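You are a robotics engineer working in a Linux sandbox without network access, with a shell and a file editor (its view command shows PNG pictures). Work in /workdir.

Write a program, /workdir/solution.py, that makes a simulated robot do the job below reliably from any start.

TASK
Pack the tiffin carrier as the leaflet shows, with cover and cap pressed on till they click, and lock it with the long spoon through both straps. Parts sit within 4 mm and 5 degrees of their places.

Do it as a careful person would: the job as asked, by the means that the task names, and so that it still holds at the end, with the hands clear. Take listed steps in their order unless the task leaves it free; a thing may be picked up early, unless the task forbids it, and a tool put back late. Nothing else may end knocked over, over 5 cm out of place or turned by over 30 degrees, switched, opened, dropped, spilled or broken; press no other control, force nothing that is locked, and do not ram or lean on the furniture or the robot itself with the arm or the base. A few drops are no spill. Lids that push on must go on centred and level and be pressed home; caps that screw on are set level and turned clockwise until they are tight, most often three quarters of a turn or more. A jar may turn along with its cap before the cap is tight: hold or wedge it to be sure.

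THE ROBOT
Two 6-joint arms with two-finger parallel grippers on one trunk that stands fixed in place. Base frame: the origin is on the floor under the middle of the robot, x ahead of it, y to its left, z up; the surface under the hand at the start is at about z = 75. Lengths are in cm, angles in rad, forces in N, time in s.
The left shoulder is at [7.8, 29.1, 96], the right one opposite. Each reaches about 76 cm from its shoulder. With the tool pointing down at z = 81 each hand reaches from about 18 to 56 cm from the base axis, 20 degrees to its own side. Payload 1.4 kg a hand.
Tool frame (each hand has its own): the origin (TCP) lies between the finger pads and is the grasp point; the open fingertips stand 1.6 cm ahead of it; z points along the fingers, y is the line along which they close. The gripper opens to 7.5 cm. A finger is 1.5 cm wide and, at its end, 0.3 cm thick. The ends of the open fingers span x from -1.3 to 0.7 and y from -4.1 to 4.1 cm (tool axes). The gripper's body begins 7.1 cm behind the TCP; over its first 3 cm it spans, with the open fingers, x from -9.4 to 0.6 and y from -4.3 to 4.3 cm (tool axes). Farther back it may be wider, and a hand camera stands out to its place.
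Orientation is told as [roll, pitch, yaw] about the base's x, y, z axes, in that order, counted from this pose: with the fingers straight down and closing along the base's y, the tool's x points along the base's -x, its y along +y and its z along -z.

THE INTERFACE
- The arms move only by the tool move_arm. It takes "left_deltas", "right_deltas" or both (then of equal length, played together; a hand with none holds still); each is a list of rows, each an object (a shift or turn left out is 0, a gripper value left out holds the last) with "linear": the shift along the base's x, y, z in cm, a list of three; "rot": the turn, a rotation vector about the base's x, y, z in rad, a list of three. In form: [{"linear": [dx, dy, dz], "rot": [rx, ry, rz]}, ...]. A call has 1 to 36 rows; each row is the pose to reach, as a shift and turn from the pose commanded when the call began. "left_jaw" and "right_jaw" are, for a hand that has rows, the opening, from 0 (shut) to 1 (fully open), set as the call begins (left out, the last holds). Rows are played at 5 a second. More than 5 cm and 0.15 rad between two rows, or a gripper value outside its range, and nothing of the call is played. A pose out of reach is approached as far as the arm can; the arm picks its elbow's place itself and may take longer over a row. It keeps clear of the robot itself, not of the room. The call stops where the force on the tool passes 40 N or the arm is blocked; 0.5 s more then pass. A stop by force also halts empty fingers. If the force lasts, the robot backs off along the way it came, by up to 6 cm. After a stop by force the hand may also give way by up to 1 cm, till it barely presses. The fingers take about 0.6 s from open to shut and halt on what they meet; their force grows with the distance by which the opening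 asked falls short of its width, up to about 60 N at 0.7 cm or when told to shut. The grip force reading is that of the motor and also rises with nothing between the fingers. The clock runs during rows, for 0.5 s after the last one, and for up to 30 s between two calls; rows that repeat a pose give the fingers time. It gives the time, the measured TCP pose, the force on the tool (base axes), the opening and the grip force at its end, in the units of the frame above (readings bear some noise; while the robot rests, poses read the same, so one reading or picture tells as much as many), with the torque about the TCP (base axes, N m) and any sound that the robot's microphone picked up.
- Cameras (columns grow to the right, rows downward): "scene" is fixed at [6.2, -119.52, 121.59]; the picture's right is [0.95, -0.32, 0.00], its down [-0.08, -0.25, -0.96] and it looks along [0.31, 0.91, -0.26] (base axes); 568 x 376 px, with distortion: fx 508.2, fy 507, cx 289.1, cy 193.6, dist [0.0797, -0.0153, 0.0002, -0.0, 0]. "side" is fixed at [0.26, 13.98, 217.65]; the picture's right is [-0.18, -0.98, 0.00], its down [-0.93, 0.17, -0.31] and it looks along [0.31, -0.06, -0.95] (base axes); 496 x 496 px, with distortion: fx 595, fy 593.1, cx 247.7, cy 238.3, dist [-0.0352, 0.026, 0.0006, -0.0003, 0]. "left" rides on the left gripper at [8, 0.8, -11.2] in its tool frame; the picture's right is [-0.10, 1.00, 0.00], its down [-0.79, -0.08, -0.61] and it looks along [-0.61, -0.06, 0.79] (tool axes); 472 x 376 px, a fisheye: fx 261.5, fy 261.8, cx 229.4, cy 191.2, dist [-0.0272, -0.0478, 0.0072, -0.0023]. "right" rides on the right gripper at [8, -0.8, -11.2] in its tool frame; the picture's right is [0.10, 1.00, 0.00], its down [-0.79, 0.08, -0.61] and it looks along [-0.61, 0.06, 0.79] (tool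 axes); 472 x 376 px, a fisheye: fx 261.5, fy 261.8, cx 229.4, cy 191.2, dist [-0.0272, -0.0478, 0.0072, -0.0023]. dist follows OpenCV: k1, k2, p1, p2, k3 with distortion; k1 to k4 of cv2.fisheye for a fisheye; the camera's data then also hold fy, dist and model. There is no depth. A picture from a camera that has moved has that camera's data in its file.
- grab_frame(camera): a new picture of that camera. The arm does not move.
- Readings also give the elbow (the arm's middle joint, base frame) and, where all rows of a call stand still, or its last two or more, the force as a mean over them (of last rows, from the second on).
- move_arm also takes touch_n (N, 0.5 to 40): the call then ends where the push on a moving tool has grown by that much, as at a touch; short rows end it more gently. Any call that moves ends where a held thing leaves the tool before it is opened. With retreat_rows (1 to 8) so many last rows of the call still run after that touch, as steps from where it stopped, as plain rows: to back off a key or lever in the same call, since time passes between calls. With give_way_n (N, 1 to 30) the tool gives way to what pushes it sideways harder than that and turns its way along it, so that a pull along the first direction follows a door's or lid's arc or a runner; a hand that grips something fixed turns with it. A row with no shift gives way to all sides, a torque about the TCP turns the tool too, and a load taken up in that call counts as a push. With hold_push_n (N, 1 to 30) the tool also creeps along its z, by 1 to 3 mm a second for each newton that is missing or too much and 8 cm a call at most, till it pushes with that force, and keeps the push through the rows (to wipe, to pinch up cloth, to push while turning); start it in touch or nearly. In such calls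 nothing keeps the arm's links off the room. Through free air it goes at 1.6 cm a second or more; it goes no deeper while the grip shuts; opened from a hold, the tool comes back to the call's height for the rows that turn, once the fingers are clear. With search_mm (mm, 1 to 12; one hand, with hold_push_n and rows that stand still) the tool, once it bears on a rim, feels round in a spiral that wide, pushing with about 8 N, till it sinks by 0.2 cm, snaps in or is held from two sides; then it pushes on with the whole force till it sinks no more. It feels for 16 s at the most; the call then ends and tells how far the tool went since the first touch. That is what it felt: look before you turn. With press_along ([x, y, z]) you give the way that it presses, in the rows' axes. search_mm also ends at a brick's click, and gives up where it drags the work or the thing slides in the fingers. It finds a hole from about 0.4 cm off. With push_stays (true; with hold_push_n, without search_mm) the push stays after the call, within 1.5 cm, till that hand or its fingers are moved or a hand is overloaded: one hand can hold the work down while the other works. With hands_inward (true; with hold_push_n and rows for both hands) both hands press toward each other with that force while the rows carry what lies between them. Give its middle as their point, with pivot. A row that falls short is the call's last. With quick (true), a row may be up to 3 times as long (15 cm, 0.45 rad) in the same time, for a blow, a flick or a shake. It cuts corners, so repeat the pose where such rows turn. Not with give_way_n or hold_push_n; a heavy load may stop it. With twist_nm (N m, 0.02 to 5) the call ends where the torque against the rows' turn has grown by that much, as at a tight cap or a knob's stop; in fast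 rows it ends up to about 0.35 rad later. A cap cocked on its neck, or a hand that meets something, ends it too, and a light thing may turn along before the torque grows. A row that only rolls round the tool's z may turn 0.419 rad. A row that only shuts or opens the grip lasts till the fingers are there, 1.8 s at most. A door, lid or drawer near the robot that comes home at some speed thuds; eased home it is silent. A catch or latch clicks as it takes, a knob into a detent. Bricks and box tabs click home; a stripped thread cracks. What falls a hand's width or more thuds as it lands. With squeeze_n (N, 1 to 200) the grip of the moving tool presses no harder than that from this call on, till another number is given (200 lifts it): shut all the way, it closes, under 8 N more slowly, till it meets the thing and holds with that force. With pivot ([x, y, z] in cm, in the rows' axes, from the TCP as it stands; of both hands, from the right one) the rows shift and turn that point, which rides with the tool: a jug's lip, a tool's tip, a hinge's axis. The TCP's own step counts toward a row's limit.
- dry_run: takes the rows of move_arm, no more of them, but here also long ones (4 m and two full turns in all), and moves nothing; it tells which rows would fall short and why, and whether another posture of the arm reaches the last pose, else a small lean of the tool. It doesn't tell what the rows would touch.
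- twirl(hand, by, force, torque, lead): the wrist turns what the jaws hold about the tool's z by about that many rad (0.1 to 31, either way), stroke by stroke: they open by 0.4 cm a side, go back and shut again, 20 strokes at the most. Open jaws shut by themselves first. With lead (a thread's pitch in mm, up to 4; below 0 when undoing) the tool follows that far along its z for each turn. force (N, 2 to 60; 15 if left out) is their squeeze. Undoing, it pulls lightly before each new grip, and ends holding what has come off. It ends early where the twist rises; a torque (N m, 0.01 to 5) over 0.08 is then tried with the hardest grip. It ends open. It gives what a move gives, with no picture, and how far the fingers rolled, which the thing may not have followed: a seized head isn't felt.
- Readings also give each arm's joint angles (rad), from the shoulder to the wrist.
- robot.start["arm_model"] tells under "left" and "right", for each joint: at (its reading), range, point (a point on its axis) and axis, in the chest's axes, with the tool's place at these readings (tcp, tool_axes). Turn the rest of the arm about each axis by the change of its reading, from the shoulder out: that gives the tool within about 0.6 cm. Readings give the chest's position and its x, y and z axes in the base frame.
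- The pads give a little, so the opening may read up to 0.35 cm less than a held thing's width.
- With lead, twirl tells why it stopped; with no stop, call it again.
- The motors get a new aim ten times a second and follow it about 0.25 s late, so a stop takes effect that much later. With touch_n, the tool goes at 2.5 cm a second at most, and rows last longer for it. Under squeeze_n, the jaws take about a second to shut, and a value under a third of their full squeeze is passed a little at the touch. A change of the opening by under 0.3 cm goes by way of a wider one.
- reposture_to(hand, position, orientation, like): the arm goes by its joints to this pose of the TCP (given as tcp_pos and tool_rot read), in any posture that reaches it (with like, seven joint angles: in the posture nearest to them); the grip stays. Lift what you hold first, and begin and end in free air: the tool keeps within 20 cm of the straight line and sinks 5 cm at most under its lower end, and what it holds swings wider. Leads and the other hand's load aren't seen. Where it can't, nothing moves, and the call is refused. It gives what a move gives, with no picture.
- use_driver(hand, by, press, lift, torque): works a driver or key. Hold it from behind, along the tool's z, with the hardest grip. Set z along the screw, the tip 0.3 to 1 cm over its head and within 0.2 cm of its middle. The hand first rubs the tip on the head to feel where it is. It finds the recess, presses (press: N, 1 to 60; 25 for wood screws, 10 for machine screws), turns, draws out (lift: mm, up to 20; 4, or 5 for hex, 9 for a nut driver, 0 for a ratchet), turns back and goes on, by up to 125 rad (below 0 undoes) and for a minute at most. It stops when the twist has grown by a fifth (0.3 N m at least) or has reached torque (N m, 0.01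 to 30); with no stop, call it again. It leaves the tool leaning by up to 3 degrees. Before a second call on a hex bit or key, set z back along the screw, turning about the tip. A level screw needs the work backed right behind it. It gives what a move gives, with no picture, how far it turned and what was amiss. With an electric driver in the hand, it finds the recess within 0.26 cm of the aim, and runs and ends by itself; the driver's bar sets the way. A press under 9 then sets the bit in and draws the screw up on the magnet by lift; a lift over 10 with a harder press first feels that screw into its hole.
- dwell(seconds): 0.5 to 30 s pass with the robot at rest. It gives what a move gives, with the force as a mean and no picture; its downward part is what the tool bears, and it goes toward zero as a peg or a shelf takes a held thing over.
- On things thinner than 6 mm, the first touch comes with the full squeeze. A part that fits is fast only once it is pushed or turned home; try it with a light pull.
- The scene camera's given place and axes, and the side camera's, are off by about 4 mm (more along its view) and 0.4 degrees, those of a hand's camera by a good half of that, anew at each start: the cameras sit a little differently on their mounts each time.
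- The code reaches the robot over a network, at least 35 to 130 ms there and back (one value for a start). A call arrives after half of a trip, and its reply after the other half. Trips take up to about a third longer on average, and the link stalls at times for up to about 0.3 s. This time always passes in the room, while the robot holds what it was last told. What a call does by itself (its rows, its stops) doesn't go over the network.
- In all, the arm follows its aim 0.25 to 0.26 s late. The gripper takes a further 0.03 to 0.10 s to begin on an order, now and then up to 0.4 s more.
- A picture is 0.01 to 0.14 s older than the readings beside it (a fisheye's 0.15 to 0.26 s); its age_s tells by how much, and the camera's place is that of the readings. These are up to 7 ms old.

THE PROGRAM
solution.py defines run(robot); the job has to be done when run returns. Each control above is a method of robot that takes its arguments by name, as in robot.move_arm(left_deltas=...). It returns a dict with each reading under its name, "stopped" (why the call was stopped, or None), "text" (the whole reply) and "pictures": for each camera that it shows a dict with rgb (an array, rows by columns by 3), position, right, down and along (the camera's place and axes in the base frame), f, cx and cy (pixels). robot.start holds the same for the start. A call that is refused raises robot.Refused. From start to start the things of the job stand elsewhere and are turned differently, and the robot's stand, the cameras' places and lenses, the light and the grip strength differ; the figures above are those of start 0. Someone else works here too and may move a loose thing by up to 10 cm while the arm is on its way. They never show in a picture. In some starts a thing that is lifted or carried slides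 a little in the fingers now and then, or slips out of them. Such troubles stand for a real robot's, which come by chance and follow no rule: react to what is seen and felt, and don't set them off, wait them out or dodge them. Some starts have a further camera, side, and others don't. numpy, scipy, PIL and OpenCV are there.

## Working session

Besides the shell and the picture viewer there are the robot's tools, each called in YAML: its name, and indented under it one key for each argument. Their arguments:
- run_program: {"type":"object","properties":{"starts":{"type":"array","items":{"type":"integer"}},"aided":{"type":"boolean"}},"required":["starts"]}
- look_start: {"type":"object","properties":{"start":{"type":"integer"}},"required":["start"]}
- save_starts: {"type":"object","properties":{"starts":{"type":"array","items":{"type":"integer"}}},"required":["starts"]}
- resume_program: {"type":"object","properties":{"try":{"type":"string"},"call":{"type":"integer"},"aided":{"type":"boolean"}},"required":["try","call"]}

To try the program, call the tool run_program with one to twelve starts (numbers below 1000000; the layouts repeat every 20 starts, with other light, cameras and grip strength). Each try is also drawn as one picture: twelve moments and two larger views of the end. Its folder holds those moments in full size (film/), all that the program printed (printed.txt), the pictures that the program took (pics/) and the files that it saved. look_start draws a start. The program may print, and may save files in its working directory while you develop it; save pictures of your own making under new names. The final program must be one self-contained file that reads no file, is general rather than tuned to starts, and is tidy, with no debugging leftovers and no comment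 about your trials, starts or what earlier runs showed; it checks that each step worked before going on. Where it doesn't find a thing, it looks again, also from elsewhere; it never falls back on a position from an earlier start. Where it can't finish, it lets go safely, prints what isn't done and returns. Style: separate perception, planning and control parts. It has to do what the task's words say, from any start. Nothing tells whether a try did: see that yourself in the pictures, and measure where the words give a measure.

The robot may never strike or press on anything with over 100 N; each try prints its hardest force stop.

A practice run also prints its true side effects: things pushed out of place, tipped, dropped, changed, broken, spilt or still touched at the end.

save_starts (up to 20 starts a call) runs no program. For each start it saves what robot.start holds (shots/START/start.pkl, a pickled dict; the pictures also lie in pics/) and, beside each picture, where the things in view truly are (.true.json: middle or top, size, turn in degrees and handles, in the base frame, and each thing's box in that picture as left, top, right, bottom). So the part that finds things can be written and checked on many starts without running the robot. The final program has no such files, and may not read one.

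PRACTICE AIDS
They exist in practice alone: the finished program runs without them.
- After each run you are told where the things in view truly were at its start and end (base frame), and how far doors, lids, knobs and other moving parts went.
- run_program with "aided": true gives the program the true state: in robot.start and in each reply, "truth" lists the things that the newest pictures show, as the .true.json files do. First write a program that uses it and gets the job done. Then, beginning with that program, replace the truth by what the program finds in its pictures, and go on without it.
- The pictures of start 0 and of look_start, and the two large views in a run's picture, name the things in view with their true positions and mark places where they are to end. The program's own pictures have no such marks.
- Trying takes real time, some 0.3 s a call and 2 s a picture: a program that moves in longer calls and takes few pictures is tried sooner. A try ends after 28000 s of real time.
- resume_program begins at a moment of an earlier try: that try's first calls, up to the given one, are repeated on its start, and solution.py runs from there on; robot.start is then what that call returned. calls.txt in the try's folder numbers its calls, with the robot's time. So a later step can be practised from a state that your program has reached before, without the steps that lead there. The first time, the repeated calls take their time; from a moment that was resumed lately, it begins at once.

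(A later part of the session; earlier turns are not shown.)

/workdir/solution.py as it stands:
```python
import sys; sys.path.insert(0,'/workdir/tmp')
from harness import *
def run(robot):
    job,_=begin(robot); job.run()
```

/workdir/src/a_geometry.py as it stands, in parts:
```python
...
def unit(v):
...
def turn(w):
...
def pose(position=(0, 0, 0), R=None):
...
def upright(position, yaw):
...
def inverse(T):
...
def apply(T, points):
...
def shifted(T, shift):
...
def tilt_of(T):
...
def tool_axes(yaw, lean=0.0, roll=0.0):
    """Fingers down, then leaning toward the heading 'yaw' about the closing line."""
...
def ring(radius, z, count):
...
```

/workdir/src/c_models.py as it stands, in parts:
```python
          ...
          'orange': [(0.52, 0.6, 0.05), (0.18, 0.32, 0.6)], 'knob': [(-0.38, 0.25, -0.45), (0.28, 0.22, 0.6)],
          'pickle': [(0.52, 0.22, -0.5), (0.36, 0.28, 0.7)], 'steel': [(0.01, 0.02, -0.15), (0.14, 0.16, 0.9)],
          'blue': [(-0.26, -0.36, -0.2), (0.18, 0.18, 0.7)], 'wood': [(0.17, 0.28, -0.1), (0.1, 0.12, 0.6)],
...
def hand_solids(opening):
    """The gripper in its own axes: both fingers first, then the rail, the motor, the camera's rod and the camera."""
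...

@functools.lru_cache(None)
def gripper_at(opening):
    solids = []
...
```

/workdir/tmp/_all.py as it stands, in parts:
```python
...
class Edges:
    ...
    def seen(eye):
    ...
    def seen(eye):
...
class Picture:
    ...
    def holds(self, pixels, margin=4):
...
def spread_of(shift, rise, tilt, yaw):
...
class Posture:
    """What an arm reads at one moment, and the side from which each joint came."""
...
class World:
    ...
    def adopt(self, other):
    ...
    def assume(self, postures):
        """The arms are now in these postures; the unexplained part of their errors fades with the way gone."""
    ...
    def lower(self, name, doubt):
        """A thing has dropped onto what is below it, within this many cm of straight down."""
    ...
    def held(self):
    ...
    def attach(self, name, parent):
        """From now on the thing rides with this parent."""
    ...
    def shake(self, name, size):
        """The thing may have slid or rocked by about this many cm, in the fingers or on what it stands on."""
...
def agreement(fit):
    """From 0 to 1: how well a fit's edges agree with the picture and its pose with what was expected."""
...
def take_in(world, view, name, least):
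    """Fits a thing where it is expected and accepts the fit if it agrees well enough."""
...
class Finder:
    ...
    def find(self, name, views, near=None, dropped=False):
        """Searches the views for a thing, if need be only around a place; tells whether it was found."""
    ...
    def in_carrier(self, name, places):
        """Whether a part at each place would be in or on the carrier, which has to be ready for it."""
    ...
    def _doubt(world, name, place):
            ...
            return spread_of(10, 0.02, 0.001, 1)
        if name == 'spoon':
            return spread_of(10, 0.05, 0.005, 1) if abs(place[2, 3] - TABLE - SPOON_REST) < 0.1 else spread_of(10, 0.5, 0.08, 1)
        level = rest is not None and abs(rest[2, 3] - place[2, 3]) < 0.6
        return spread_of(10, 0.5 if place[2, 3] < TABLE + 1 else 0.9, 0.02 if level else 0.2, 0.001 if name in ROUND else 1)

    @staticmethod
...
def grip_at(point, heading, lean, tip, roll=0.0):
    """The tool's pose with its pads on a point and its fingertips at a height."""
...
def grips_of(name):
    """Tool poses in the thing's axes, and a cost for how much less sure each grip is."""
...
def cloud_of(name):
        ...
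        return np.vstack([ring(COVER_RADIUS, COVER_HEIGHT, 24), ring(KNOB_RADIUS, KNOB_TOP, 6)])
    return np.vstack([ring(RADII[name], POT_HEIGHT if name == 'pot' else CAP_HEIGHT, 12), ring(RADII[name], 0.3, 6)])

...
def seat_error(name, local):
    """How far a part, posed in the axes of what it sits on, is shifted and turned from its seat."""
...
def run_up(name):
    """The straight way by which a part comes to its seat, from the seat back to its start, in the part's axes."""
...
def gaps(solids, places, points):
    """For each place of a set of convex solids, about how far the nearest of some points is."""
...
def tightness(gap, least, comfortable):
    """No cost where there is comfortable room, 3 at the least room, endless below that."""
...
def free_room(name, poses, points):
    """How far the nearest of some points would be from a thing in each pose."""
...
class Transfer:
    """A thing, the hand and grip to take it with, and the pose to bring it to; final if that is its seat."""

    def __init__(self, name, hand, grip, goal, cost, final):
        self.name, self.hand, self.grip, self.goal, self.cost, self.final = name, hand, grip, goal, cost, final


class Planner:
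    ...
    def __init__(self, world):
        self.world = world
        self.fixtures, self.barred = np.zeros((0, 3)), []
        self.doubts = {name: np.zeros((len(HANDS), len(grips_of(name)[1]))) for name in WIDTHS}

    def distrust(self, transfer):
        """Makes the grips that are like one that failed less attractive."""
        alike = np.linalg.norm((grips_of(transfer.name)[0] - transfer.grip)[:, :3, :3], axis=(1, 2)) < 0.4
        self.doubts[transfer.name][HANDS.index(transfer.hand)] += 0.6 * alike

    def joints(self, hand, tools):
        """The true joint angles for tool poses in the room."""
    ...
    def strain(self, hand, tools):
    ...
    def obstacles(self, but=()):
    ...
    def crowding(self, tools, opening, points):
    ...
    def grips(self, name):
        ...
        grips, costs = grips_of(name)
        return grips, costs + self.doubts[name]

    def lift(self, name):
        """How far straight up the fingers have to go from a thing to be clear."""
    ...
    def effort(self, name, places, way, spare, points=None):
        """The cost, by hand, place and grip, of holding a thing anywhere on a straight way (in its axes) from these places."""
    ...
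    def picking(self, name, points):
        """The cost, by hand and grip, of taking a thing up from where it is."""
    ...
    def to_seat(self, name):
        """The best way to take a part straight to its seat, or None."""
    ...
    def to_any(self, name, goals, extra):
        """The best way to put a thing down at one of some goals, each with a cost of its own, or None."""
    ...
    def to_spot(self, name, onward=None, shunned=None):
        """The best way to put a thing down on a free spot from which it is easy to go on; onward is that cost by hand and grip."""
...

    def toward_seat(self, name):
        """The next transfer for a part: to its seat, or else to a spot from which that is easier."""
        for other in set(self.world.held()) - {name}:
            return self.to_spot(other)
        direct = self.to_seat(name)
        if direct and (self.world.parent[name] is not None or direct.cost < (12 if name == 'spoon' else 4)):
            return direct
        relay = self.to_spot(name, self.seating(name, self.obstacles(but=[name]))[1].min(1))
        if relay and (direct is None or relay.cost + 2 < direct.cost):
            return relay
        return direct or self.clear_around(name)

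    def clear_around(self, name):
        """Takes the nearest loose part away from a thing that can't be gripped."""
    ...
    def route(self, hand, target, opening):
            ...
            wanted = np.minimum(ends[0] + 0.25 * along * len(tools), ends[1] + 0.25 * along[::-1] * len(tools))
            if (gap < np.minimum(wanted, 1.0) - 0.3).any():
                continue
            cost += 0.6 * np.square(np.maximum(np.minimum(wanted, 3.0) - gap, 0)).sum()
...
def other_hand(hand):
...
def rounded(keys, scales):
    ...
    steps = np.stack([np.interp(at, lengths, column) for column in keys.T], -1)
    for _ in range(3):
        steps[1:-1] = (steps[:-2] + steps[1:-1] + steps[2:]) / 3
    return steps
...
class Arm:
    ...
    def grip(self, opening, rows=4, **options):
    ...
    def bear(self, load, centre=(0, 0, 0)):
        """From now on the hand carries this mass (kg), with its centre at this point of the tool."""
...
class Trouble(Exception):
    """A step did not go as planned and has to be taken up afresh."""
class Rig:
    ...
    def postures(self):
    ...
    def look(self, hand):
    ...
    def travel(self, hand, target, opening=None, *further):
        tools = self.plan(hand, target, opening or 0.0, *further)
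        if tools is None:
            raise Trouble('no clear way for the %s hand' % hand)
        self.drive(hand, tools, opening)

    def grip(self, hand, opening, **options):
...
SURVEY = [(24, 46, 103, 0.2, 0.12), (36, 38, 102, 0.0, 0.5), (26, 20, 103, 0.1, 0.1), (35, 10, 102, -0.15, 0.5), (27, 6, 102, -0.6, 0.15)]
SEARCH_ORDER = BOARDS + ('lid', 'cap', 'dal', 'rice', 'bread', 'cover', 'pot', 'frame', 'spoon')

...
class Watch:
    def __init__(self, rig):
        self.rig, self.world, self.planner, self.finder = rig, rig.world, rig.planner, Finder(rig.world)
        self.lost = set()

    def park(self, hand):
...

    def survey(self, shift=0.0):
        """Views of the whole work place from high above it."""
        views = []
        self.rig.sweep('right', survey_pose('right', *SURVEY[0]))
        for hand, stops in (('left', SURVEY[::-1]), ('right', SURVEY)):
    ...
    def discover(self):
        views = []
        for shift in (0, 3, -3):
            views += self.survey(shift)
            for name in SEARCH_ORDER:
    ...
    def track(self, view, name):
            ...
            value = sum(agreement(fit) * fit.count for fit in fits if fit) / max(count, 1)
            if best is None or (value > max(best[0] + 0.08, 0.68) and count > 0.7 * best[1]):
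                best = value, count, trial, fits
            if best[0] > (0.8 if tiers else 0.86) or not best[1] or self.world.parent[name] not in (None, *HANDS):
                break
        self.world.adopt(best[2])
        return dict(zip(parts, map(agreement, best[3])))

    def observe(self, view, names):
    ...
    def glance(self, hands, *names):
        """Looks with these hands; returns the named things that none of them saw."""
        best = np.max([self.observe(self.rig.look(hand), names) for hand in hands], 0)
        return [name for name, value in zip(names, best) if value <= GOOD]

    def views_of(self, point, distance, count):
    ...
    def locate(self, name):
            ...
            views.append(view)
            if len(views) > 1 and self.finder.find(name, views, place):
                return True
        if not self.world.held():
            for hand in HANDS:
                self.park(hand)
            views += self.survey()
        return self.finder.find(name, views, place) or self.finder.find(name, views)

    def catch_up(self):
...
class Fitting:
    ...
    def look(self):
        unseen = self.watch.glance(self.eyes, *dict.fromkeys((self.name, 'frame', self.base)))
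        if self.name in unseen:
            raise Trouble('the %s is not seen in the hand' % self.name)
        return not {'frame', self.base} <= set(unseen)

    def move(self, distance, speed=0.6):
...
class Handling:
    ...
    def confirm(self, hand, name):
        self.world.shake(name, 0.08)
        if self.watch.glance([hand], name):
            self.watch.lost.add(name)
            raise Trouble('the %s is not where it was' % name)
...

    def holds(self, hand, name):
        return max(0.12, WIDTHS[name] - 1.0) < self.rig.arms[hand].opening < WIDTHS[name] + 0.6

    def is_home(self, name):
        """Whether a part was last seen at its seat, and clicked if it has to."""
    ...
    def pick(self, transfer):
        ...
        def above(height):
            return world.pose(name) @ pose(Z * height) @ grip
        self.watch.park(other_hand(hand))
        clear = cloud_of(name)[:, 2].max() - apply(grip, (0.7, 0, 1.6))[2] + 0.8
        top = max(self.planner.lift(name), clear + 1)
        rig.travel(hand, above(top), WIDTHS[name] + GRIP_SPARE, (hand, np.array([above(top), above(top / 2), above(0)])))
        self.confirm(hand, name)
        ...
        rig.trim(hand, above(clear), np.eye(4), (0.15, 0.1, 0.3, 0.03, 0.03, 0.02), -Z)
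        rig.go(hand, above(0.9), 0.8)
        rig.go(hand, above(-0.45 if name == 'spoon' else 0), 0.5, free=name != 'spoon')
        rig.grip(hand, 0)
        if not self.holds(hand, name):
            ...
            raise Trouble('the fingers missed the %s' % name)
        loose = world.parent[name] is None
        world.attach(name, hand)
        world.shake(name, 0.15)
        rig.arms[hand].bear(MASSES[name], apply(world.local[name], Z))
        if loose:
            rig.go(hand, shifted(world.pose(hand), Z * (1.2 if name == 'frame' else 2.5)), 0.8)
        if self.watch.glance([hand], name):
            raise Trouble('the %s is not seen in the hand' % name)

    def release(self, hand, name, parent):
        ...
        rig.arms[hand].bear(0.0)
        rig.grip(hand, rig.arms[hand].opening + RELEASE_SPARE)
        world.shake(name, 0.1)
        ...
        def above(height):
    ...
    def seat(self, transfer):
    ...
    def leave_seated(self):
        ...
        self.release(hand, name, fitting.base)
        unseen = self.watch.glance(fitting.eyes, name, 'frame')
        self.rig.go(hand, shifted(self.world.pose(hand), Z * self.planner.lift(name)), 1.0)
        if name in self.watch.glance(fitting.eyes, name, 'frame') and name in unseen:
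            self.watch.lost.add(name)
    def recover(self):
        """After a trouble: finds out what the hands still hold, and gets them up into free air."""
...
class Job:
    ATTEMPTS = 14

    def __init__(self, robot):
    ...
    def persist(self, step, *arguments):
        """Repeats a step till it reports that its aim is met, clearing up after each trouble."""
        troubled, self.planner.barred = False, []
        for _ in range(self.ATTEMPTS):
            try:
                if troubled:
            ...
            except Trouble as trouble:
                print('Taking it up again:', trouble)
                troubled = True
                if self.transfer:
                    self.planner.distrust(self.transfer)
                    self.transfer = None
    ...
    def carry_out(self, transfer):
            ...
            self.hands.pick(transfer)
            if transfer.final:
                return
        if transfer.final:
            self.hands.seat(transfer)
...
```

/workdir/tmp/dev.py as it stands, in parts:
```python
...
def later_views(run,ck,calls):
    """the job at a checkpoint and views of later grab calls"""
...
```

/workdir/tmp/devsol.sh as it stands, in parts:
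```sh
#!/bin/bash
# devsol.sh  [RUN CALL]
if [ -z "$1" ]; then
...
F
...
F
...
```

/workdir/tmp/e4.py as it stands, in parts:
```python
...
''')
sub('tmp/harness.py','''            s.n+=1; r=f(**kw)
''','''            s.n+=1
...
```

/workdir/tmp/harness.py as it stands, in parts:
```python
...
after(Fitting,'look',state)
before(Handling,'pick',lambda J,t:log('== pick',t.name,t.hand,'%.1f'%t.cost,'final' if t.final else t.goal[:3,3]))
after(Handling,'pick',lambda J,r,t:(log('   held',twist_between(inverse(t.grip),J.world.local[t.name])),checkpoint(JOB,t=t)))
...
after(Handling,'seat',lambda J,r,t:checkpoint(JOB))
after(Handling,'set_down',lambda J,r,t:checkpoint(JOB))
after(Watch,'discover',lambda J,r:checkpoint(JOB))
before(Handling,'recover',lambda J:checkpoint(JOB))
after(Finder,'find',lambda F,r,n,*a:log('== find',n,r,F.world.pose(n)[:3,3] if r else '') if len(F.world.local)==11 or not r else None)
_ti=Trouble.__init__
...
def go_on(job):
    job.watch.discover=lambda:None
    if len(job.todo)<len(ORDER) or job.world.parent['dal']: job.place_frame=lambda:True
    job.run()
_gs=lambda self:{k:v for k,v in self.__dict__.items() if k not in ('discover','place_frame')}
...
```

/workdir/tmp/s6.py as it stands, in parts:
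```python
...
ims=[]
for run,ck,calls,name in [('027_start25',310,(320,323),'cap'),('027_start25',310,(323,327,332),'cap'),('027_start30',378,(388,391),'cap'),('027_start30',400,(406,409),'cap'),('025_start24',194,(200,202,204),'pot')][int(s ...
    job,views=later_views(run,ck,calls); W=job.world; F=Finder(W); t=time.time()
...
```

View /workdir/tmp/a.jpg

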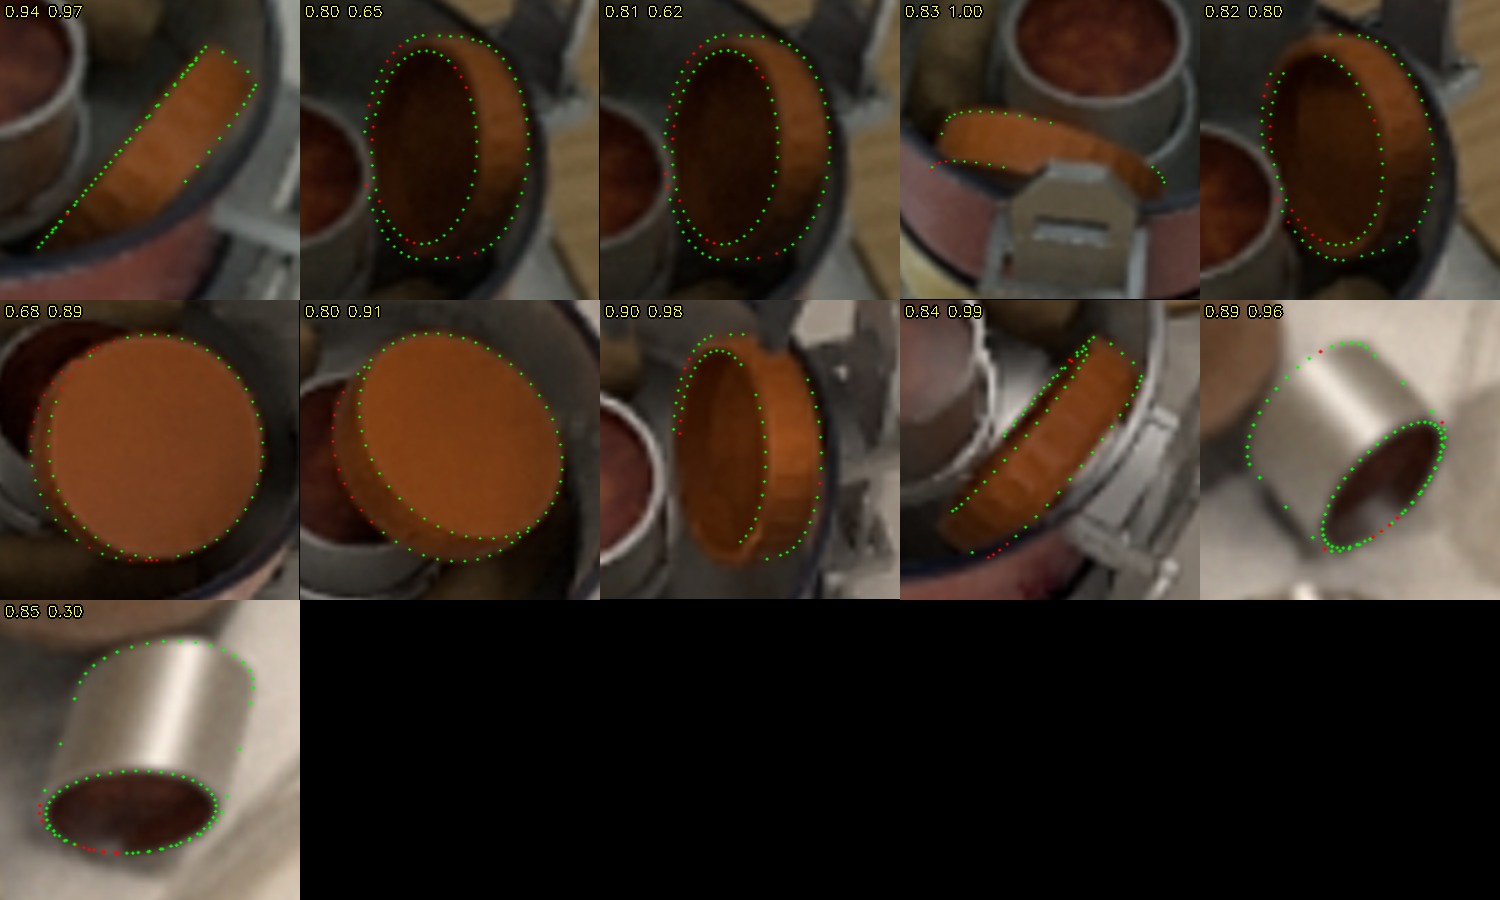

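```bash
cd /workdir/tmp; cat > e.py <<'E'
from ed import sub
sub('c_',"'pickle': [(0.52, 0.22, -0.5), (0.36, 0.28, 0.7)]","'pickle': [(0.5, 0.22, -0.65), (0.36, 0.28, 0.9)]")
# grips
sub('h_','''@functools.lru_cache(None)
def cloud_of(name):''','''def odd_grips(name, place):
    """The same for a cap or pot in any attitude: across its width, or across the top of a cap that stands on edge."""
    axis, middle, grips = place[:3, 2], apply(place, Z * HEIGHTS[name] / 2), []
    top = middle + RADII[name] * unit(Z - axis * axis[2])
    for heading, lean in itertools.product(np.arctan2(axis[1], axis[0]) + np.arange(24) * np.pi / 12, np.arange(-0.6, 0.8, 0.15)):
        ahead, across = turn(Z * heading).T[:2]
        askew = abs(across @ axis)
        if askew < 0.3:
            for depth, off in itertools.product((0.1, 0.35, 0.7), (0, 0.3, -0.3, 0.6, -0.6)):
                grips.append((grip_at(middle + off * ahead, heading, lean, middle[2] - depth - RADII[name] * askew),
                              20 * askew ** 2 + 6 * off ** 2 + 6 * (0.7 - depth) * (1.1 - abs(axis[2]))))
        elif askew > 0.85 and name == 'cap' and abs(lean) < 0.4:
            for depth, off in itertools.product((0.25, 0.5, 0.8, 1.2), (0, 0.3, -0.3)):
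                grips.append((grip_at(top + off * across, heading, lean, top[2] - depth), 10 * (1 - askew) + 3 * (1.2 - depth) + 3 * lean ** 2))
    return inverse(place) @ np.array([grip for grip, _ in grips]), np.array([cost for _, cost in grips])


def width_of(name, grip):
    """How wide a thing is between the fingers."""
    return CAP_HEIGHT if name == 'cap' and abs(grip[2, 1]) > 0.7 else WIDTHS[name]


def unsteadiness(name, tilts):
    """A cost for letting go of a cap or pot that is tilted; it is 6 where it would no longer fall upright."""
    return 6 * np.square(tilts / np.arctan2(RADII[name], HEIGHTS[name] / 2))


@functools.lru_cache(None)
def cloud_of(name):''')
sub('h_',"np.vstack([ring(RADII[name], POT_HEIGHT if name == 'pot' else CAP_HEIGHT, 12), ring(RADII[name], 0.3, 6)])","np.vstack([ring(RADII[name], HEIGHTS[name], 16), ring(RADII[name], 0, 16)])")
# planner
sub('i_','''    """A thing, the hand and grip to take it with, and the pose to bring it to; final if that is its seat."""

    def __init__(self, name, hand, grip, goal, cost, final):
        self.name, self.hand, self.grip, self.goal, self.cost, self.final = name, hand, grip, goal, cost, final
''','''    """A thing, the hand and grip to take it with, and the pose to bring it to, if that is known yet; final if that is its seat."""

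    def __init__(self, name, hand, grip, goal, cost, final=False, spare=GRIP_SPARE):
        self.name, self.hand, self.grip, self.goal, self.cost, self.final, self.spare = name, hand, grip, goal, cost, final, spare
''')
sub('i_','''        self.fixtures, self.barred = np.zeros((0, 3)), []
        self.doubts = {name: np.zeros((len(HANDS), len(grips_of(name)[1]))) for name in WIDTHS}

    def distrust(self, transfer):
        """Makes the grips that are like one that failed less attractive."""
        alike = np.linalg.norm((grips_of(transfer.name)[0] - transfer.grip)[:, :3, :3], axis=(1, 2)) < 0.4
        self.doubts[transfer.name][HANDS.index(transfer.hand)] += 0.6 * alike
''','''        self.fixtures, self.barred, self.failed = np.zeros((0, 3)), [], []

    def distrust(self, name, grips):
        """A cost, by hand and grip, for being like a grip that has failed."""
        costs = np.zeros((len(HANDS), len(grips)))
        for transfer in self.failed:
            alike = np.linalg.norm((grips - transfer.grip)[:, :3, :3], axis=(1, 2)) < 0.4
            costs[HANDS.index(transfer.hand)] += 0.6 * alike * (transfer.name == name)
        return costs
''')
sub('i_',"return grips, costs + self.doubts[name]","return grips, costs + self.distrust(name, grips)")
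sub('p_',"self.planner.distrust(self.transfer)","self.planner.failed.append(self.transfer)")
sub('i_','''    def toward_seat(self, name):''','''    def lies_oddly(self, name):
        """Whether a cap or pot has tumbled, or lies in the carrier beside its seat."""
        world, parent = self.world, self.world.parent[name]
        return name in ROLLING and parent not in HANDS and (tilt_of(world.pose(name)) > 0.2 or (parent and seat_error(name, world.local[name])[0] > 0.8))

    def to_hand(self, name):
        """The best way to take up a part that lies oddly, with a grip that lets it be turned upright; or None."""
        place, points, options = self.world.pose(name), self.obstacles(but=[name]), []
        grips, costs = odd_grips(name, place)
        ups = np.array([tool_axes(0, lean, roll)[2] for lean in np.arange(-0.6, 0.8, 0.15) for roll in (-0.75, 0, 0.75)])
        tools, widths = place @ grips, np.array([width_of(name, grip) for grip in grips])
        costs = costs + self.distrust(name, grips) + unsteadiness(name, np.arccos(np.clip((grips[:, 2, :3] @ ups.T).max(1), -1, 1))) / 2
        costs += [np.maximum(self.strain(hand, tools), self.strain(hand, pose(Z * self.lift(name)) @ tools)) for hand in HANDS]
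        for width, spare in itertools.product(set(widths), (GRIP_SPARE, 1.4, 0.9)):
            chosen = np.flatnonzero((widths == width) & np.isfinite(costs).any(0))
            for opening in (width, width + spare / 2):
                chosen = chosen[gaps(hand_solids(opening), tools[chosen], points) > 0.05] if len(chosen) else chosen
            if len(chosen):
                around = np.vstack([points, apply(place, cloud_of(name))])
                total = costs[:, chosen] + np.max([self.crowding(pose(Z * rise) @ tools[chosen], width + spare, around) for rise in (0, 0.7, 2, 4)], 0)
                hand, best = np.unravel_index(np.argmin(total), total.shape)
                options.append(Transfer(name, HANDS[hand], grips[chosen[best]], None, float(total[hand, best]) - spare / 2, spare=spare))
        return min((option for option in options if np.isfinite(option.cost)), key=lambda option: option.cost, default=None)

    def to_topple(self, name):
        """The best way to put a held cap or pot down aslant, so that it falls upright or else at least onto its side; or None."""
        local, others = self.world.local[name], self.obstacles(but=[name])
        slants = np.array([pose(0 * Z, tool_axes(0, lean, roll) @ local[:3, :3])
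                           for lean in np.arange(-0.9, 1.0, 0.1) for roll in np.arange(-0.9, 1.0, 0.15)])
        slants[:, :3, 3] = -slants[:, :3, 2] * HEIGHTS[name] / 2
        slants[:, 2, 3] -= (slants[:, 2, :3] @ cloud_of(name).T).min(1) + slants[:, 2, 3]
        spots = self.spots(name, 4.0, np.arange(12) * np.pi / 6)
        crowded = tightness(free_room(name, spots, others), 2.5, 7.0)
        costs = unsteadiness(name, np.arccos(np.clip(slants[:, 2, 2], -1, 1)))
        best = np.argsort(costs + self.crowding(spots[np.argmin(crowded)] @ slants @ inverse(local), WIDTHS[name] + RELEASE_SPARE, others[:0]))[:8]
        way = np.linalg.norm(spots[:, :3, 3] - self.world.pose(name)[:3, 3], axis=1)
        again = np.min([self.strain(hand, spots @ grip_at(0 * Z, 0, 0.2, 0.5)) for hand in HANDS], 0)
        return self.to_any(name, (spots[:, None] @ slants[best]).reshape(-1, 4, 4), ((crowded + again + 0.02 * way)[:, None] + costs[best]).ravel())

    def toward_seat(self, name):''')
sub('i_','''            return self.to_spot(other)
        direct = self.to_seat(name)
''','''            return self.to_spot(other)
        if self.lies_oddly(name):
            return self.to_hand(name)
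        direct = self.to_seat(name)
''')
sub('i_','''        return direct or self.clear_around(name)
''','''        return direct or (self.to_topple(name) if name in ROLLING and name in self.world.held() else self.clear_around(name))
''')
sub('i_','''            if (gap < np.minimum(wanted, 1.0) - 0.3).any():
''','''            aside = np.linalg.norm(tools[:, None, :2, 3] - tools[[0, -1], :2, 3], axis=-1)
            if (gap < np.minimum(np.minimum(wanted, (ends + 0.4 * aside).min(1)), 1.0) - 0.3).any():
''')
sub('l_','''        if tools is None:
            raise Trouble('no clear way''','''        if tools is None:
            self.planner.barred.append((hand, target))
            raise Trouble('no clear way''')
# watching
sub('m_','''            if best is None or (value > max(best[0] + 0.08, 0.68) and count > 0.7 * best[1]):
                best = value, count, trial, fits
            if best[0] > (0.8 if tiers else 0.86) or not best[1] or self.world.parent[name] not in (None, *HANDS):
                break
        self.world.adopt(best[2])
        return dict(zip(parts, map(agreement, best[3])))
''','''            if best is None or (value > max(best[0], 0.68) and count > 0.7 * best[1]):
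                best = value + 0.06 + 4 / max(count, 1), count, trial, fits
            if best[0] > (0.88 if tiers else 0.94) or self.world.parent[name] not in (None, *HANDS):
                break
        self.world.adopt(best[2])
        return {part: agreement(fit) if fit else HIDDEN for part, fit in zip(parts, best[3])}
''')
sub('m_',"SEARCH_ORDER = ","HIDDEN = -1.0\nSEARCH_ORDER = ")
sub('m_','''        """Looks with these hands; returns the named things that none of them saw."""
        best = np.max([self.observe(self.rig.look(hand), names) for hand in hands], 0)
        return [name for name, value in zip(names, best) if value <= GOOD]
''','''        """Looks with these hands; returns the best agreement of each named thing."""
        return dict(zip(names, np.max([self.observe(self.rig.look(hand), names) for hand in hands], 0)))
''')
sub('m_','''            if len(views) > 1 and self.finder.find(name, views, place):
                return True
''','''            self.observe(view, [])
            if len(views) > 1 and self.finder.find(name, views, place, dropped=True):
                self.observe(view, [name])
                return True
''')
sub('m_','''            views += self.survey()
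        return self.finder.find(name, views, place) or self.finder.find(name, views)
''','''            views += self.survey()
        return self.finder.find(name, views, place, dropped=True) or self.finder.find(name, views, dropped=True)
''')
sub('m_','''    def survey(self, shift=0.0):
        """Views of the whole work place from high above it."""
        views = []
''','''    def survey(self):
        """Views of the whole work place from high above it, each time from a little elsewhere."""
        views, shift = [], (0, 3, -3)[self.surveys % 3]
        self.surveys += 1
''')
sub('m_',"        self.lost = set()","        self.lost, self.surveys = set(), 0")
sub('m_','''        for shift in (0, 3, -3):
            views += self.survey(shift)''','''        for _ in range(3):
            views += self.survey()''')
sub('n_','''        unseen = self.watch.glance(self.eyes, *dict.fromkeys((self.name, 'frame', self.base)))
        if self.name in unseen:
            raise Trouble('the %s is not seen in the hand' % self.name)
        return not {'frame', self.base} <= set(unseen)
''','''        seen = self.watch.glance(self.eyes, *dict.fromkeys((self.name, 'frame', self.base)))
        if HIDDEN < seen[self.name] <= GOOD:
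            raise Trouble('the %s is not seen in the hand' % self.name)
        return max(seen['frame'], seen[self.base]) > GOOD
''')
# handling
sub('o_',"        if self.watch.glance([hand], name):\n            self.watch.lost.add(name)","        if self.watch.glance([hand], name)[name] <= GOOD:\n            self.watch.lost.add(name)")
sub('o_','''    def holds(self, hand, name):
        return max(0.12, WIDTHS[name] - 1.0) < self.rig.arms[hand].opening < WIDTHS[name] + 0.6
''','''    def holds(self, hand, name):
        width = width_of(name, inverse(self.world.pose(name)) @ self.world.pose(hand))
        return max(0.4 * width, width - 1.0) < self.rig.arms[hand].opening < width + 0.6
''')
sub('o_','''            return world.pose(name) @ pose(Z * height) @ grip
        self.watch.park(other_hand(hand))
        clear = cloud_of(name)[:, 2].max() - apply(grip, (0.7, 0, 1.6))[2] + 0.8
        top = max(self.planner.lift(name), clear + 1)
        rig.travel(hand, above(top), WIDTHS[name] + GRIP_SPARE, (hand''','''            return shifted(world.pose(name) @ grip, Z * height)
        self.watch.park(other_hand(hand))
        clear = apply(world.pose(name), cloud_of(name))[:, 2].max() - apply(above(0), (0.7, 0, 1.6))[2] + 0.8
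        top, odd = max(self.planner.lift(name), clear + 1), transfer.goal is None
        rig.travel(hand, above(top), width_of(name, grip) + transfer.spare, (hand''')
sub('o_','''        rig.go(hand, above(0.9), 0.8)
        rig.go(hand, above(-0.45 if name == 'spoon' else 0), 0.5, free=name != 'spoon')
''','''        rig.go(hand, above(0.9), 0.8, free=not odd)
        rig.go(hand, above(-0.45 if odd or name == 'spoon' else 0), 0.5, free=not odd and name != 'spoon')
''')
sub('o_','''        loose = world.parent[name] is None
        world.attach(name, hand)
        world.shake(name, 0.15)
        rig.arms[hand].bear(MASSES[name], apply(world.local[name], Z))
        if loose:
            rig.go(hand, shifted(world.pose(hand), Z * (1.2 if name == 'frame' else 2.5)), 0.8)
        if self.watch.glance([hand], name):
''','''        rise = (1.2 if name == 'frame' else 2.5) if world.parent[name] is None else odd * top
        world.attach(name, hand)
        world.shake(name, 0.5 if odd else 0.15)
        rig.arms[hand].bear(MASSES[name], apply(world.local[name], Z))
        if rise:
            rig.go(hand, shifted(world.pose(hand), Z * rise), 0.8, free=not odd)
        if self.watch.glance([hand], name)[name] <= GOOD:
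''')
sub('o_',"rig.grip(hand, rig.arms[hand].opening + RELEASE_SPARE)","rig.grip(hand, max(rig.arms[hand].opening, WIDTHS[name] - 0.3) + RELEASE_SPARE)")
sub('o_','''        if name == 'spoon':
            world.lower(name, 0.3)
        rig.go(hand, shifted(world.pose(hand), Z * Planner.HOVER))
        self.confirm(hand, name)
''','''        aslant = tilt_of(transfer.goal) > 0.01
        if aslant or name == 'spoon':
            world.lower(name, 0.3)
        if aslant:
            self.watch.lost.add(name)
            rig.go(hand, world.pose(hand) @ pose(-2.5 * Z), 0.6)
        rig.go(hand, shifted(world.pose(hand), Z * Planner.HOVER))
        if not aslant:
            self.confirm(hand, name)
''')
sub('o_','''        unseen = self.watch.glance(fitting.eyes, name, 'frame')
''','''        seen = self.watch.glance(fitting.eyes, name, 'frame')[name]
''')
sub('o_',"        if name in self.watch.glance(fitting.eyes, name, 'frame') and name in unseen:","        if max(seen, self.watch.glance(fitting.eyes, name, 'frame')[name]) <= GOOD:")
sub('p_','''            if transfer.final:
                return
''','''            if transfer.final or transfer.goal is None:
                return
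''')
sub('tmp/harness.py',"'final' if t.final else t.goal[:3,3]","'final' if t.final else ('odd',t.spare,width_of(t.name,t.grip),(J.world.pose(t.name)@t.grip)[:3,2]) if t.goal is None else t.goal[:3,3]")
sub('tmp/harness.py',"    JOB=job\n","    JOB=job; job.planner.__dict__.setdefault('failed',[]); job.watch.__dict__.setdefault('surveys',0)\n")
sub('tmp/harness.py',"after(Handling,'set_down',","before(Handling,'set_down',lambda J,t:log('== down',t.name,t.goal[:3,3],'tilt %.2f cost %.1f'%(tilt_of(t.goal),t.cost)))\nafter(Handling,'set_down',")
sub('tmp/harness.py',"F.world.pose(n)[:3,3] if r else '')","(F.world.pose(n)[:3,3],F.world.pose(n)[:3,2]) if r else '')")
E
python3 e.py
cat > q5.py <<'E'
from harness import *
for run,ck,calls,name in [('027_start25',310,(320,323),'cap'),('027_start30',378,(388,391),'cap'),('027_start30',400,(406,409),'cap'),('025_start24',194,(200,202,204),'pot')]:
    job,views=later_views(run,ck,calls); W=job.world; P=Planner(W); w=Watch.__new__(Watch); w.world=W; w.finder=F=Finder(W); w.lost={name}
    for v in views:
        W.assume(v.postures); _obs=harness._obs if 0 else None
        for n in list(W.local):
            if n!=name: take_in(W,v,n,0.7)
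    F.find(name,views,W.pose(name)[:3,3],True)
    for n in list(W.local): take_in(W,views[-1],n,0.7)
    if F.in_carrier(name,W.pose(name)[:3,3]): W.attach(name,SEATS[name][0])
    t=time.time(); T=P.toward_seat(name)
    if T is None: print('none',time.time()-t); continue
    tool=W.pose(name)@T.grip
    print(run,T.hand,'%.1f'%T.cost,T.spare,width_of(name,T.grip),'tcp',tool[:3,3]-W.pose('frame')[:3,3],'z',tool[:3,2],'x',tool[:3,0],'%.1fs'%(time.time()-t))
    W.put(name,inverse(T.grip),spread_of(.1,.1,.01,.01),T.hand); W.postures[T.hand]=Posture(P.joints(T.hand,shifted(tool,Z*6)),np.zeros(6),4)
    t=time.time(); T=P.toward_seat(name); print('   then',T and (T.final,T.goal[:3,3],'tilt %.2f cost %.1f'%(tilt_of(T.goal),T.cost),(T.goal@T.grip)[:3,2]),'%.1fs'%(time.time()-t))
E
python3 q5.py
```

```text
== find cap True (array([37.37, -6.1 , 86.02]), array([ 0.15, -0.95, -0.27]))
027_start25 left 9.3 0.9 4.2 tcp [ 0.21 -1.83 12.14] z [ 0.11 -0.67 -0.73] x [-0.11  0.72 -0.68] 0.2s
   then None 0.3s
== find cap True (array([ 41.54, -14.9 ,  86.05]), array([-0.15, -0.21,  0.97]))
027_start30 left 1.9 1.4 4.2 tcp [-0.2  -0.81 12.44] z [ 0.11 -0.67 -0.73] x [-0.11  0.72 -0.68] 0.6s
   then (False, array([45.5 ,  2.58, 76.41]), 'tilt 0.30 cost 0.8', array([ 0.56,  0.32, -0.76])) 0.3s
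== find cap True (array([ 43.63, -13.46,  86.13]), array([ 0.65, -0.68, -0.32]))
027_start30 right 4.5 1.4 0.95 tcp [ 2.57 -0.67 13.5 ] z [ 0.11  0.1  -0.99] x [-0.72 -0.68 -0.15] 0.2s
   then None 0.3s
== find pot True (array([60.73, 15.4 , 76.55]), array([-0.97, -0.25, -0.  ]))
025_start24 left 9.0 2.0 3.6 tcp [18.98 20.08  2.35] z [ 0.66  0.17 -0.73] x [-0.71 -0.18 -0.68] 0.1s
   then (False, array([47.82, 28.61, 76.21]), 'tilt 0.23 cost 0.7', array([-0.  , -0.56, -0.83])) 0.3s
```

```bash
cd /workdir/tmp; cat >> q5.py <<'E'
    if T is None:
        local=W.local[name]; print(local)
        slants = np.array([pose(0 * Z, tool_axes(0, lean, roll) @ local[:3, :3]) for lean in np.arange(-0.9, 1.0, 0.1) for roll in np.arange(-0.9, 1.0, 0.15)])
        slants[:, :3, 3] = -slants[:, :3, 2] * HEIGHTS[name] / 2
        slants[:, 2, 3] -= (slants[:, 2, :3] @ cloud_of(name).T).min(1) + slants[:, 2, 3]
        c=P.crowding(upright((36,0,75),0)@slants@inverse(local),5.2,np.zeros((0,3))); print(np.isfinite(c).sum(), np.arccos(slants[np.isfinite(c),2,2]).min())
E
python3 q5.py 2>&1 | grep -v "== find"
```

```text
027_start25 left 9.3 0.9 4.2 tcp [ 0.21 -1.83 12.14] z [ 0.11 -0.67 -0.73] x [-0.11  0.72 -0.68] 0.2s
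   then None 0.3s
[[-0.04 -0.86 -0.52  0.03]
 [ 1.   -0.05  0.   -0.  ]
 [-0.03 -0.51  0.86  1.57]
 [ 0.    0.    0.    1.  ]]
147 1.693921484615601
027_start30 left 1.9 1.4 4.2 tcp [-0.2  -0.81 12.44] z [ 0.11 -0.67 -0.73] x [-0.11  0.72 -0.68] 0.6s
   then (False, array([45.5 ,  2.58, 76.41]), 'tilt 0.30 cost 0.8', array([ 0.56,  0.32, -0.76])) 0.3s
027_start30 right 4.5 1.4 0.95 tcp [ 2.57 -0.67 13.5 ] z [ 0.11  0.1  -0.99] x [-0.72 -0.68 -0.15] 0.2s
   then None 0.3s
[[-0.75 -0.66  0.05  0.27]
 [ 0.18 -0.27 -0.95  0.82]
 [ 0.64 -0.7   0.32  2.31]
 [ 0.    0.    0.    1.  ]]
159 0.9929153078707628
025_start24 left 9.0 2.0 3.6 tcp [18.98 20.08  2.35] z [ 0.66  0.17 -0.73] x [-0.71 -0.18 -0.68] 0.1s
   then (False, array([47.82, 28.61, 76.21]), 'tilt 0.23 cost 0.7', array([-0.  , -0.56, -0.83])) 0.3s
```

```bash
cd /workdir/tmp; cat >> q5.py <<'E'
        others=P.obstacles(but=[name]); spots = P.spots(name, 4.0, np.arange(12) * np.pi / 6)
        crowded = tightness(free_room(name, spots, others), 2.5, 7.0); print(len(spots),np.isfinite(crowded).sum(),spots[np.argmin(crowded)][:3,3])
        costs = unsteadiness(name, np.arccos(np.clip(slants[:, 2, 2], -1, 1)))
        cr=P.crowding(spots[np.argmin(crowded)] @ slants @ inverse(local), WIDTHS[name] + RELEASE_SPARE, others[:0]); best = np.argsort(costs + cr)[:8]; print(best//13*0.1-.9,best%13*.15-.9,costs[best],cr[best])
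        g=(spots[:, None] @ slants[best]).reshape(-1, 4, 4); e=P.effort(name,g,Z*6,1.0); print(np.isfinite(e).sum((1,2)), P.picking(name,others))
E
python3 q5.py 2>&1 | grep -v "== find" | grep -v "^ *\[\[\|^ \["
```

```text
027_start25 left 9.3 0.9 4.2 tcp [ 0.21 -1.83 12.14] z [ 0.11 -0.67 -0.73] x [-0.11  0.72 -0.68] 0.2s
   then None 0.3s
147 1.693921484615601
1008 552 [ 34.93 -25.36  75.  ]
[0.8 0.8 0.8 0.8 0.8 0.7 0.6 0.7] [ 0.15 -0.   -0.15 -0.3   0.3  -0.45 -0.75  0.45] [10.61 10.69 10.61 10.37 10.37 11.07 10.68 11.07] [0.08 0.   0.09 0.45 0.45 0.01 0.41 0.02]
[2383 2844] [[ 0.]
027_start30 left 1.9 1.4 4.2 tcp [-0.2  -0.81 12.44] z [ 0.11 -0.67 -0.73] x [-0.11  0.72 -0.68] 0.5s
   then (False, array([45.5 ,  2.58, 76.41]), 'tilt 0.30 cost 0.8', array([ 0.56,  0.32, -0.76])) 0.3s
027_start30 right 4.5 1.4 0.95 tcp [ 2.57 -0.67 13.5 ] z [ 0.11  0.1  -0.99] x [-0.72 -0.68 -0.15] 0.2s
   then None 0.3s
159 0.9929153078707628
936 576 [ 45.71 -37.78  75.8 ]
[-0.1  0.  -0.2  0.1  0.2  0.3  0.4  0.5] [-0.9 -0.9 -0.9 -0.9 -0.9 -0.9 -0.9 -0.9] [3.25 3.27 3.28 3.33 3.43 3.57 3.76 3.99] [0.   0.   0.03 0.   0.   0.   0.   0.  ]
[1076 2066] [[inf]
025_start24 left 9.0 2.0 3.6 tcp [18.98 20.08  2.35] z [ 0.66  0.17 -0.73] x [-0.71 -0.18 -0.68] 0.1s
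   then (False, array([47.82, 28.61, 76.21]), 'tilt 0.23 cost 0.7', array([-0.  , -0.56, -0.83])) 0.3s
```

```bash
cd /workdir/tmp; cat > e.py <<'E'
from ed import sub
sub('i_','''        """The cost, by hand, place and grip, of holding a thing anywhere on a straight way (in its axes) from these places."""
        tools = places[:, None] @ self.grips(name)[0]
        ways = (places[:, :3, :3] @ way)[:, None] + 0 * tools[..., :3, 3]
''','''        """The cost, by hand, place and grip, of holding a thing anywhere on a straight way from these places."""
        tools = places[:, None] @ self.grips(name)[0]
        ways = np.reshape(way, (-1, 1, 3)) + 0 * tools[..., :3, 3]
''')
sub('i_',"int(np.linalg.norm(way) / 2.5) + 2","int(np.linalg.norm(ways[0]) / 2.5) + 2")
sub('i_',"self.effort(name, seats, run_up(name), RELEASE_SPARE, points)","self.effort(name, seats, seats[:, :3, :3] @ run_up(name), RELEASE_SPARE, points)")
sub('i_',"        slants[:, :3, 3] = -slants[:, :3, 2] * HEIGHTS[name] / 2\n        slants[:, 2, 3] -= (slants[:, 2, :3] @ cloud_of(name).T).min(1) + slants[:, 2, 3]\n",
 "        slants[:, :2, 3], slants[:, 2, 3] = -slants[:, :2, 2] * HEIGHTS[name] / 2, -(slants[:, 2, :3] @ cloud_of(name).T).min(1)\n")
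E
python3 e.py; sed -i '/if T is None:$/,$d' q5.py; sed -i 's/^    t=time.time(); T=P.toward_seat(name)$/    _T=Transfer.__init__\n    def ti(s,*a,**k):\n        _T(s,*a,**k); tl=W.pose(name)@s.grip; print("      opt",s.hand,"%.1f"%s.cost,s.spare,width_of(name,s.grip),tl[:3,3]-W.pose("frame")[:3,3],tl[:3,2],tl[2,0].round(2))\n    Transfer.__init__=ti; t=time.time(); T=P.toward_seat(name); Transfer.__init__=_T/' q5.py; python3 q5.py 2>&1 | grep -v "== find"
```

```text
      opt left inf 2.0 0.95 [ 0.1  -3.55 14.35] [ 0.29 -0.03 -0.96] -0.3
      opt left inf 1.4 0.95 [ 0.07 -3.84 14.35] [ 0.29 -0.03 -0.96] -0.3
      opt left inf 0.9 0.95 [ 0.07 -3.84 14.35] [ 0.29 -0.03 -0.96] -0.3
      opt left 11.4 2.0 4.2 [ 0.12 -1.3  12.39] [ 0.11 -0.67 -0.73] -0.68
      opt left 10.4 1.4 4.2 [ 0.17 -1.6  12.39] [ 0.11 -0.67 -0.73] -0.68
      opt left 9.3 0.9 4.2 [ 0.21 -1.83 12.14] [ 0.11 -0.67 -0.73] -0.68
027_start25 left 9.3 0.9 4.2 tcp [ 0.21 -1.83 12.14] z [ 0.11 -0.67 -0.73] x [-0.11  0.72 -0.68] 0.2s
   then (False, array([ 42.48, -21.24,  78.05]), 'tilt 1.77 cost 10.8', array([ 0.69, -0.3 , -0.67])) 0.3s
      opt left 2.4 2.0 4.2 [-0.24 -0.58 12.69] [ 0.11 -0.67 -0.73] -0.68
      opt left 1.9 1.4 4.2 [-0.2  -0.81 12.44] [ 0.11 -0.67 -0.73] -0.68
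      opt right 2.2 0.9 4.2 [-0.09 -1.89 12.29] [ 0.03  0.29 -0.96] -0.3
027_start30 left 1.9 1.4 4.2 tcp [-0.2  -0.81 12.44] z [ 0.11 -0.67 -0.73] x [-0.11  0.72 -0.68] 0.6s
   then (False, array([45.58,  2.69, 76.41]), 'tilt 0.30 cost 0.8', array([ 0.56, -0.32, -0.76])) 0.3s
      opt right 5.7 2.0 0.95 [ 2.57 -0.64 13.9 ] [ 0.13  0.07 -0.99] -0.15
      opt right 4.5 1.4 0.95 [ 2.57 -0.67 13.5 ] [ 0.11  0.1  -0.99] -0.15
      opt right 4.9 0.9 0.95 [ 2.78 -0.89 13.5 ] [ 0.11  0.1  -0.99] -0.15
      opt left inf 0.9 4.2 [ 1.2   0.89 12.64] [ 0.39 -0.41 -0.83] -0.56
027_start30 right 4.5 1.4 0.95 tcp [ 2.57 -0.67 13.5 ] z [ 0.11  0.1  -0.99] x [-0.72 -0.68 -0.15] 0.2s
   then None 0.3s
      opt left 9.0 2.0 3.6 [18.98 20.08  2.35] [ 0.66  0.17 -0.73] -0.68
      opt left 10.0 1.4 3.6 [18.98 20.08  2.35] [ 0.66  0.17 -0.73] -0.68
      opt left 10.9 0.9 3.6 [18.98 20.08  2.35] [ 0.66  0.17 -0.73] -0.68
025_start24 left 9.0 2.0 3.6 tcp [18.98 20.08  2.35] z [ 0.66  0.17 -0.73] x [-0.71 -0.18 -0.68] 0.1s
   then (False, array([47.82, 28.61, 76.21]), 'tilt 0.23 cost 0.7', array([-0.  , -0.56, -0.83])) 0.3s
```

```bash
cd /workdir/tmp; cat > e.py <<'E'
from ed import sub
sub('i_',"again = np.min([self.strain(hand, spots @ grip_at(0 * Z, 0, 0.2, 0.5)) for hand in HANDS], 0)","again = np.min([self.strain(hand, np.array([grip_at(place, 0, 0.2, TABLE) for place in spots[:, :3, 3]])) for hand in HANDS], 0)")
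sub('p_',"    ATTEMPTS = 14\n","    MOST_TROUBLES, MOST_ROUNDS = 12, 36\n")
sub('p_','''        troubled, self.planner.barred = False, []
        for _ in range(self.ATTEMPTS):
''','''        troubled, troubles, self.planner.barred = False, 0, []
        for _ in range(self.MOST_ROUNDS):
''')
sub('p_','''                print('Taking it up again:', trouble)
                troubled = True
''','''                troubled, troubles = True, troubles + 1
                if troubles > self.MOST_TROUBLES:
                    raise
                print('Taking it up again:', trouble)
''')
sub('tmp/harness.py',"    job.watch.discover=lambda:None\n","    job.watch.discover=lambda:None\n    if any(a.astray for a in job.rig.arms.values()) or job.watch.lost: job.transfer=None; job.hands.recover()\n")
E
python3 e.py;  python3 q5.py 2>&1 | grep -v "== find\|opt"; ./devsol.sh 027_start25 310
```

```text
027_start25 left 9.3 0.9 4.2 tcp [ 0.21 -1.83 12.14] z [ 0.11 -0.67 -0.73] x [-0.11  0.72 -0.68] 0.2s
   then (False, array([46.48,  6.76, 77.24]), 'tilt 1.77 cost 11.7', array([ 0.74, -0.09, -0.67])) 0.4s
027_start30 left 1.9 1.4 4.2 tcp [-0.2  -0.81 12.44] z [ 0.11 -0.67 -0.73] x [-0.11  0.72 -0.68] 0.6s
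   then (False, array([45.58,  2.69, 76.41]), 'tilt 0.30 cost 0.8', array([ 0.56, -0.32, -0.76])) 0.4s
027_start30 right 4.5 1.4 0.95 tcp [ 2.57 -0.67 13.5 ] z [ 0.11  0.1  -0.99] x [-0.72 -0.68 -0.15] 0.2s
   then (False, array([45.31,  2.22, 77.53]), 'tilt 0.99 cost 3.7', array([ 0.78, -0.06, -0.62])) 0.4s
025_start24 left 9.0 2.0 3.6 tcp [18.98 20.08  2.35] z [ 0.66  0.17 -0.73] x [-0.71 -0.18 -0.68] 0.1s
   then (False, array([47.82, 28.61, 76.21]), 'tilt 0.23 cost 0.7', array([-0.  , -0.56, -0.83])) 0.3s
```

resume_program:
  try: "027_start25"
  call: 310
  aided: true

```text
start 25: the program ran to its end; ended at 1154 s after 256 calls; force stops 0; side effects: none; picture: runs/028_start25/film.png
truly, at the start (base frame, cm): carrier frame middle [57.1, 0.1, 82.6], turned -109.0 degrees; dal tin middle [38.6, 18.0, 77.8], turned -92.0 degrees; rice tin middle [39.7, -0.6, 77.0], turned 18.0 degrees; bread tin middle [35.7, 35.9, 77.8], turned -46.0 degrees; pickle pot middle [49.2, 43.0, 76.8], turned -172.0 degrees; carrier lid middle [42.2, -38.0, 77.8], turned 33.0 degrees; locking spoon middle [55.4, -24.8, 76.9], turned -81.0 degrees; dal cover middle [50.8, 17.2, 76.5], turned -92.0 degrees; pot cap middle [58.3, 45.8, 75.5], turned -107.0 degrees; toothpick holder middle [37.8, -51.1, 76.4], turned -46.0 degrees; holder cap middle [35.4, -53.4, 76.4], turned -49.0 degrees; first tiffin board middle [44.5, 25.9, 75.4], turned -92.0 degrees; second tiffin board middle [49.8, -27.7, 76.0], turned -81.0 degrees; curry plate middle [39.6, -66.7, 76.4], turned -50.0 degrees; teaspoon middle [59.5, 28.0, 75.7], turned -84.0 degrees; tumbler middle [63.0, 14.5, 79.6], turned -90.0 degrees
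truly, at the end (base frame, cm): carrier frame middle [30.7, 0.7, 82.6], turned -63.0 degrees; dal tin middle [30.6, 0.6, 77.4], turned -63.0 degrees; rice tin middle [30.7, 0.6, 81.4], turned 117.0 degrees; bread tin middle [41.1, 17.4, 77.8], turned -18.0 degrees; pickle pot middle [41.2, 17.4, 77.5], turned -119.0 degrees; carrier lid middle [42.2, -38.0, 77.8], turned 33.0 degrees; locking spoon middle [55.4, -24.8, 76.9], turned -81.0 degrees; dal cover middle [30.6, 0.6, 78.4], turned 25.0 degrees; pot cap middle [44.1, 16.1, 78.3], turned -107.0 degrees; holder cap middle [35.4, -53.4, 76.4], turned -49.0 degrees; toothpick holder middle [37.8, -51.1, 76.4], turned -46.0 degrees; curry plate middle [39.6, -66.7, 76.4], turned -50.0 degrees; first tiffin board middle [44.5, 25.9, 75.4], turned -92.0 degrees; second tiffin board middle [49.8, -27.7, 76.0], turned -81.0 degrees
Taking it up again: the fingers missed the cap
Taking it up again: the cap is not seen in the hand
Taking it up again: the cap is not where it was
Taking it up again: the fingers missed the cap
Taking it up again: the fingers missed the cap
Taking it up again: the fingers missed the cap
Taking it up again: the fingers missed the cap
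Taking it up again: the fingers missed the cap
Taking it up again: the fingers missed the cap
Taking it up again: the fingers missed the cap
Taking it up again: the fingers missed the cap
Taking it up again: the fingers missed the cap
Stopped: the fingers missed the cap
Not done: cap, lid, spoon
```

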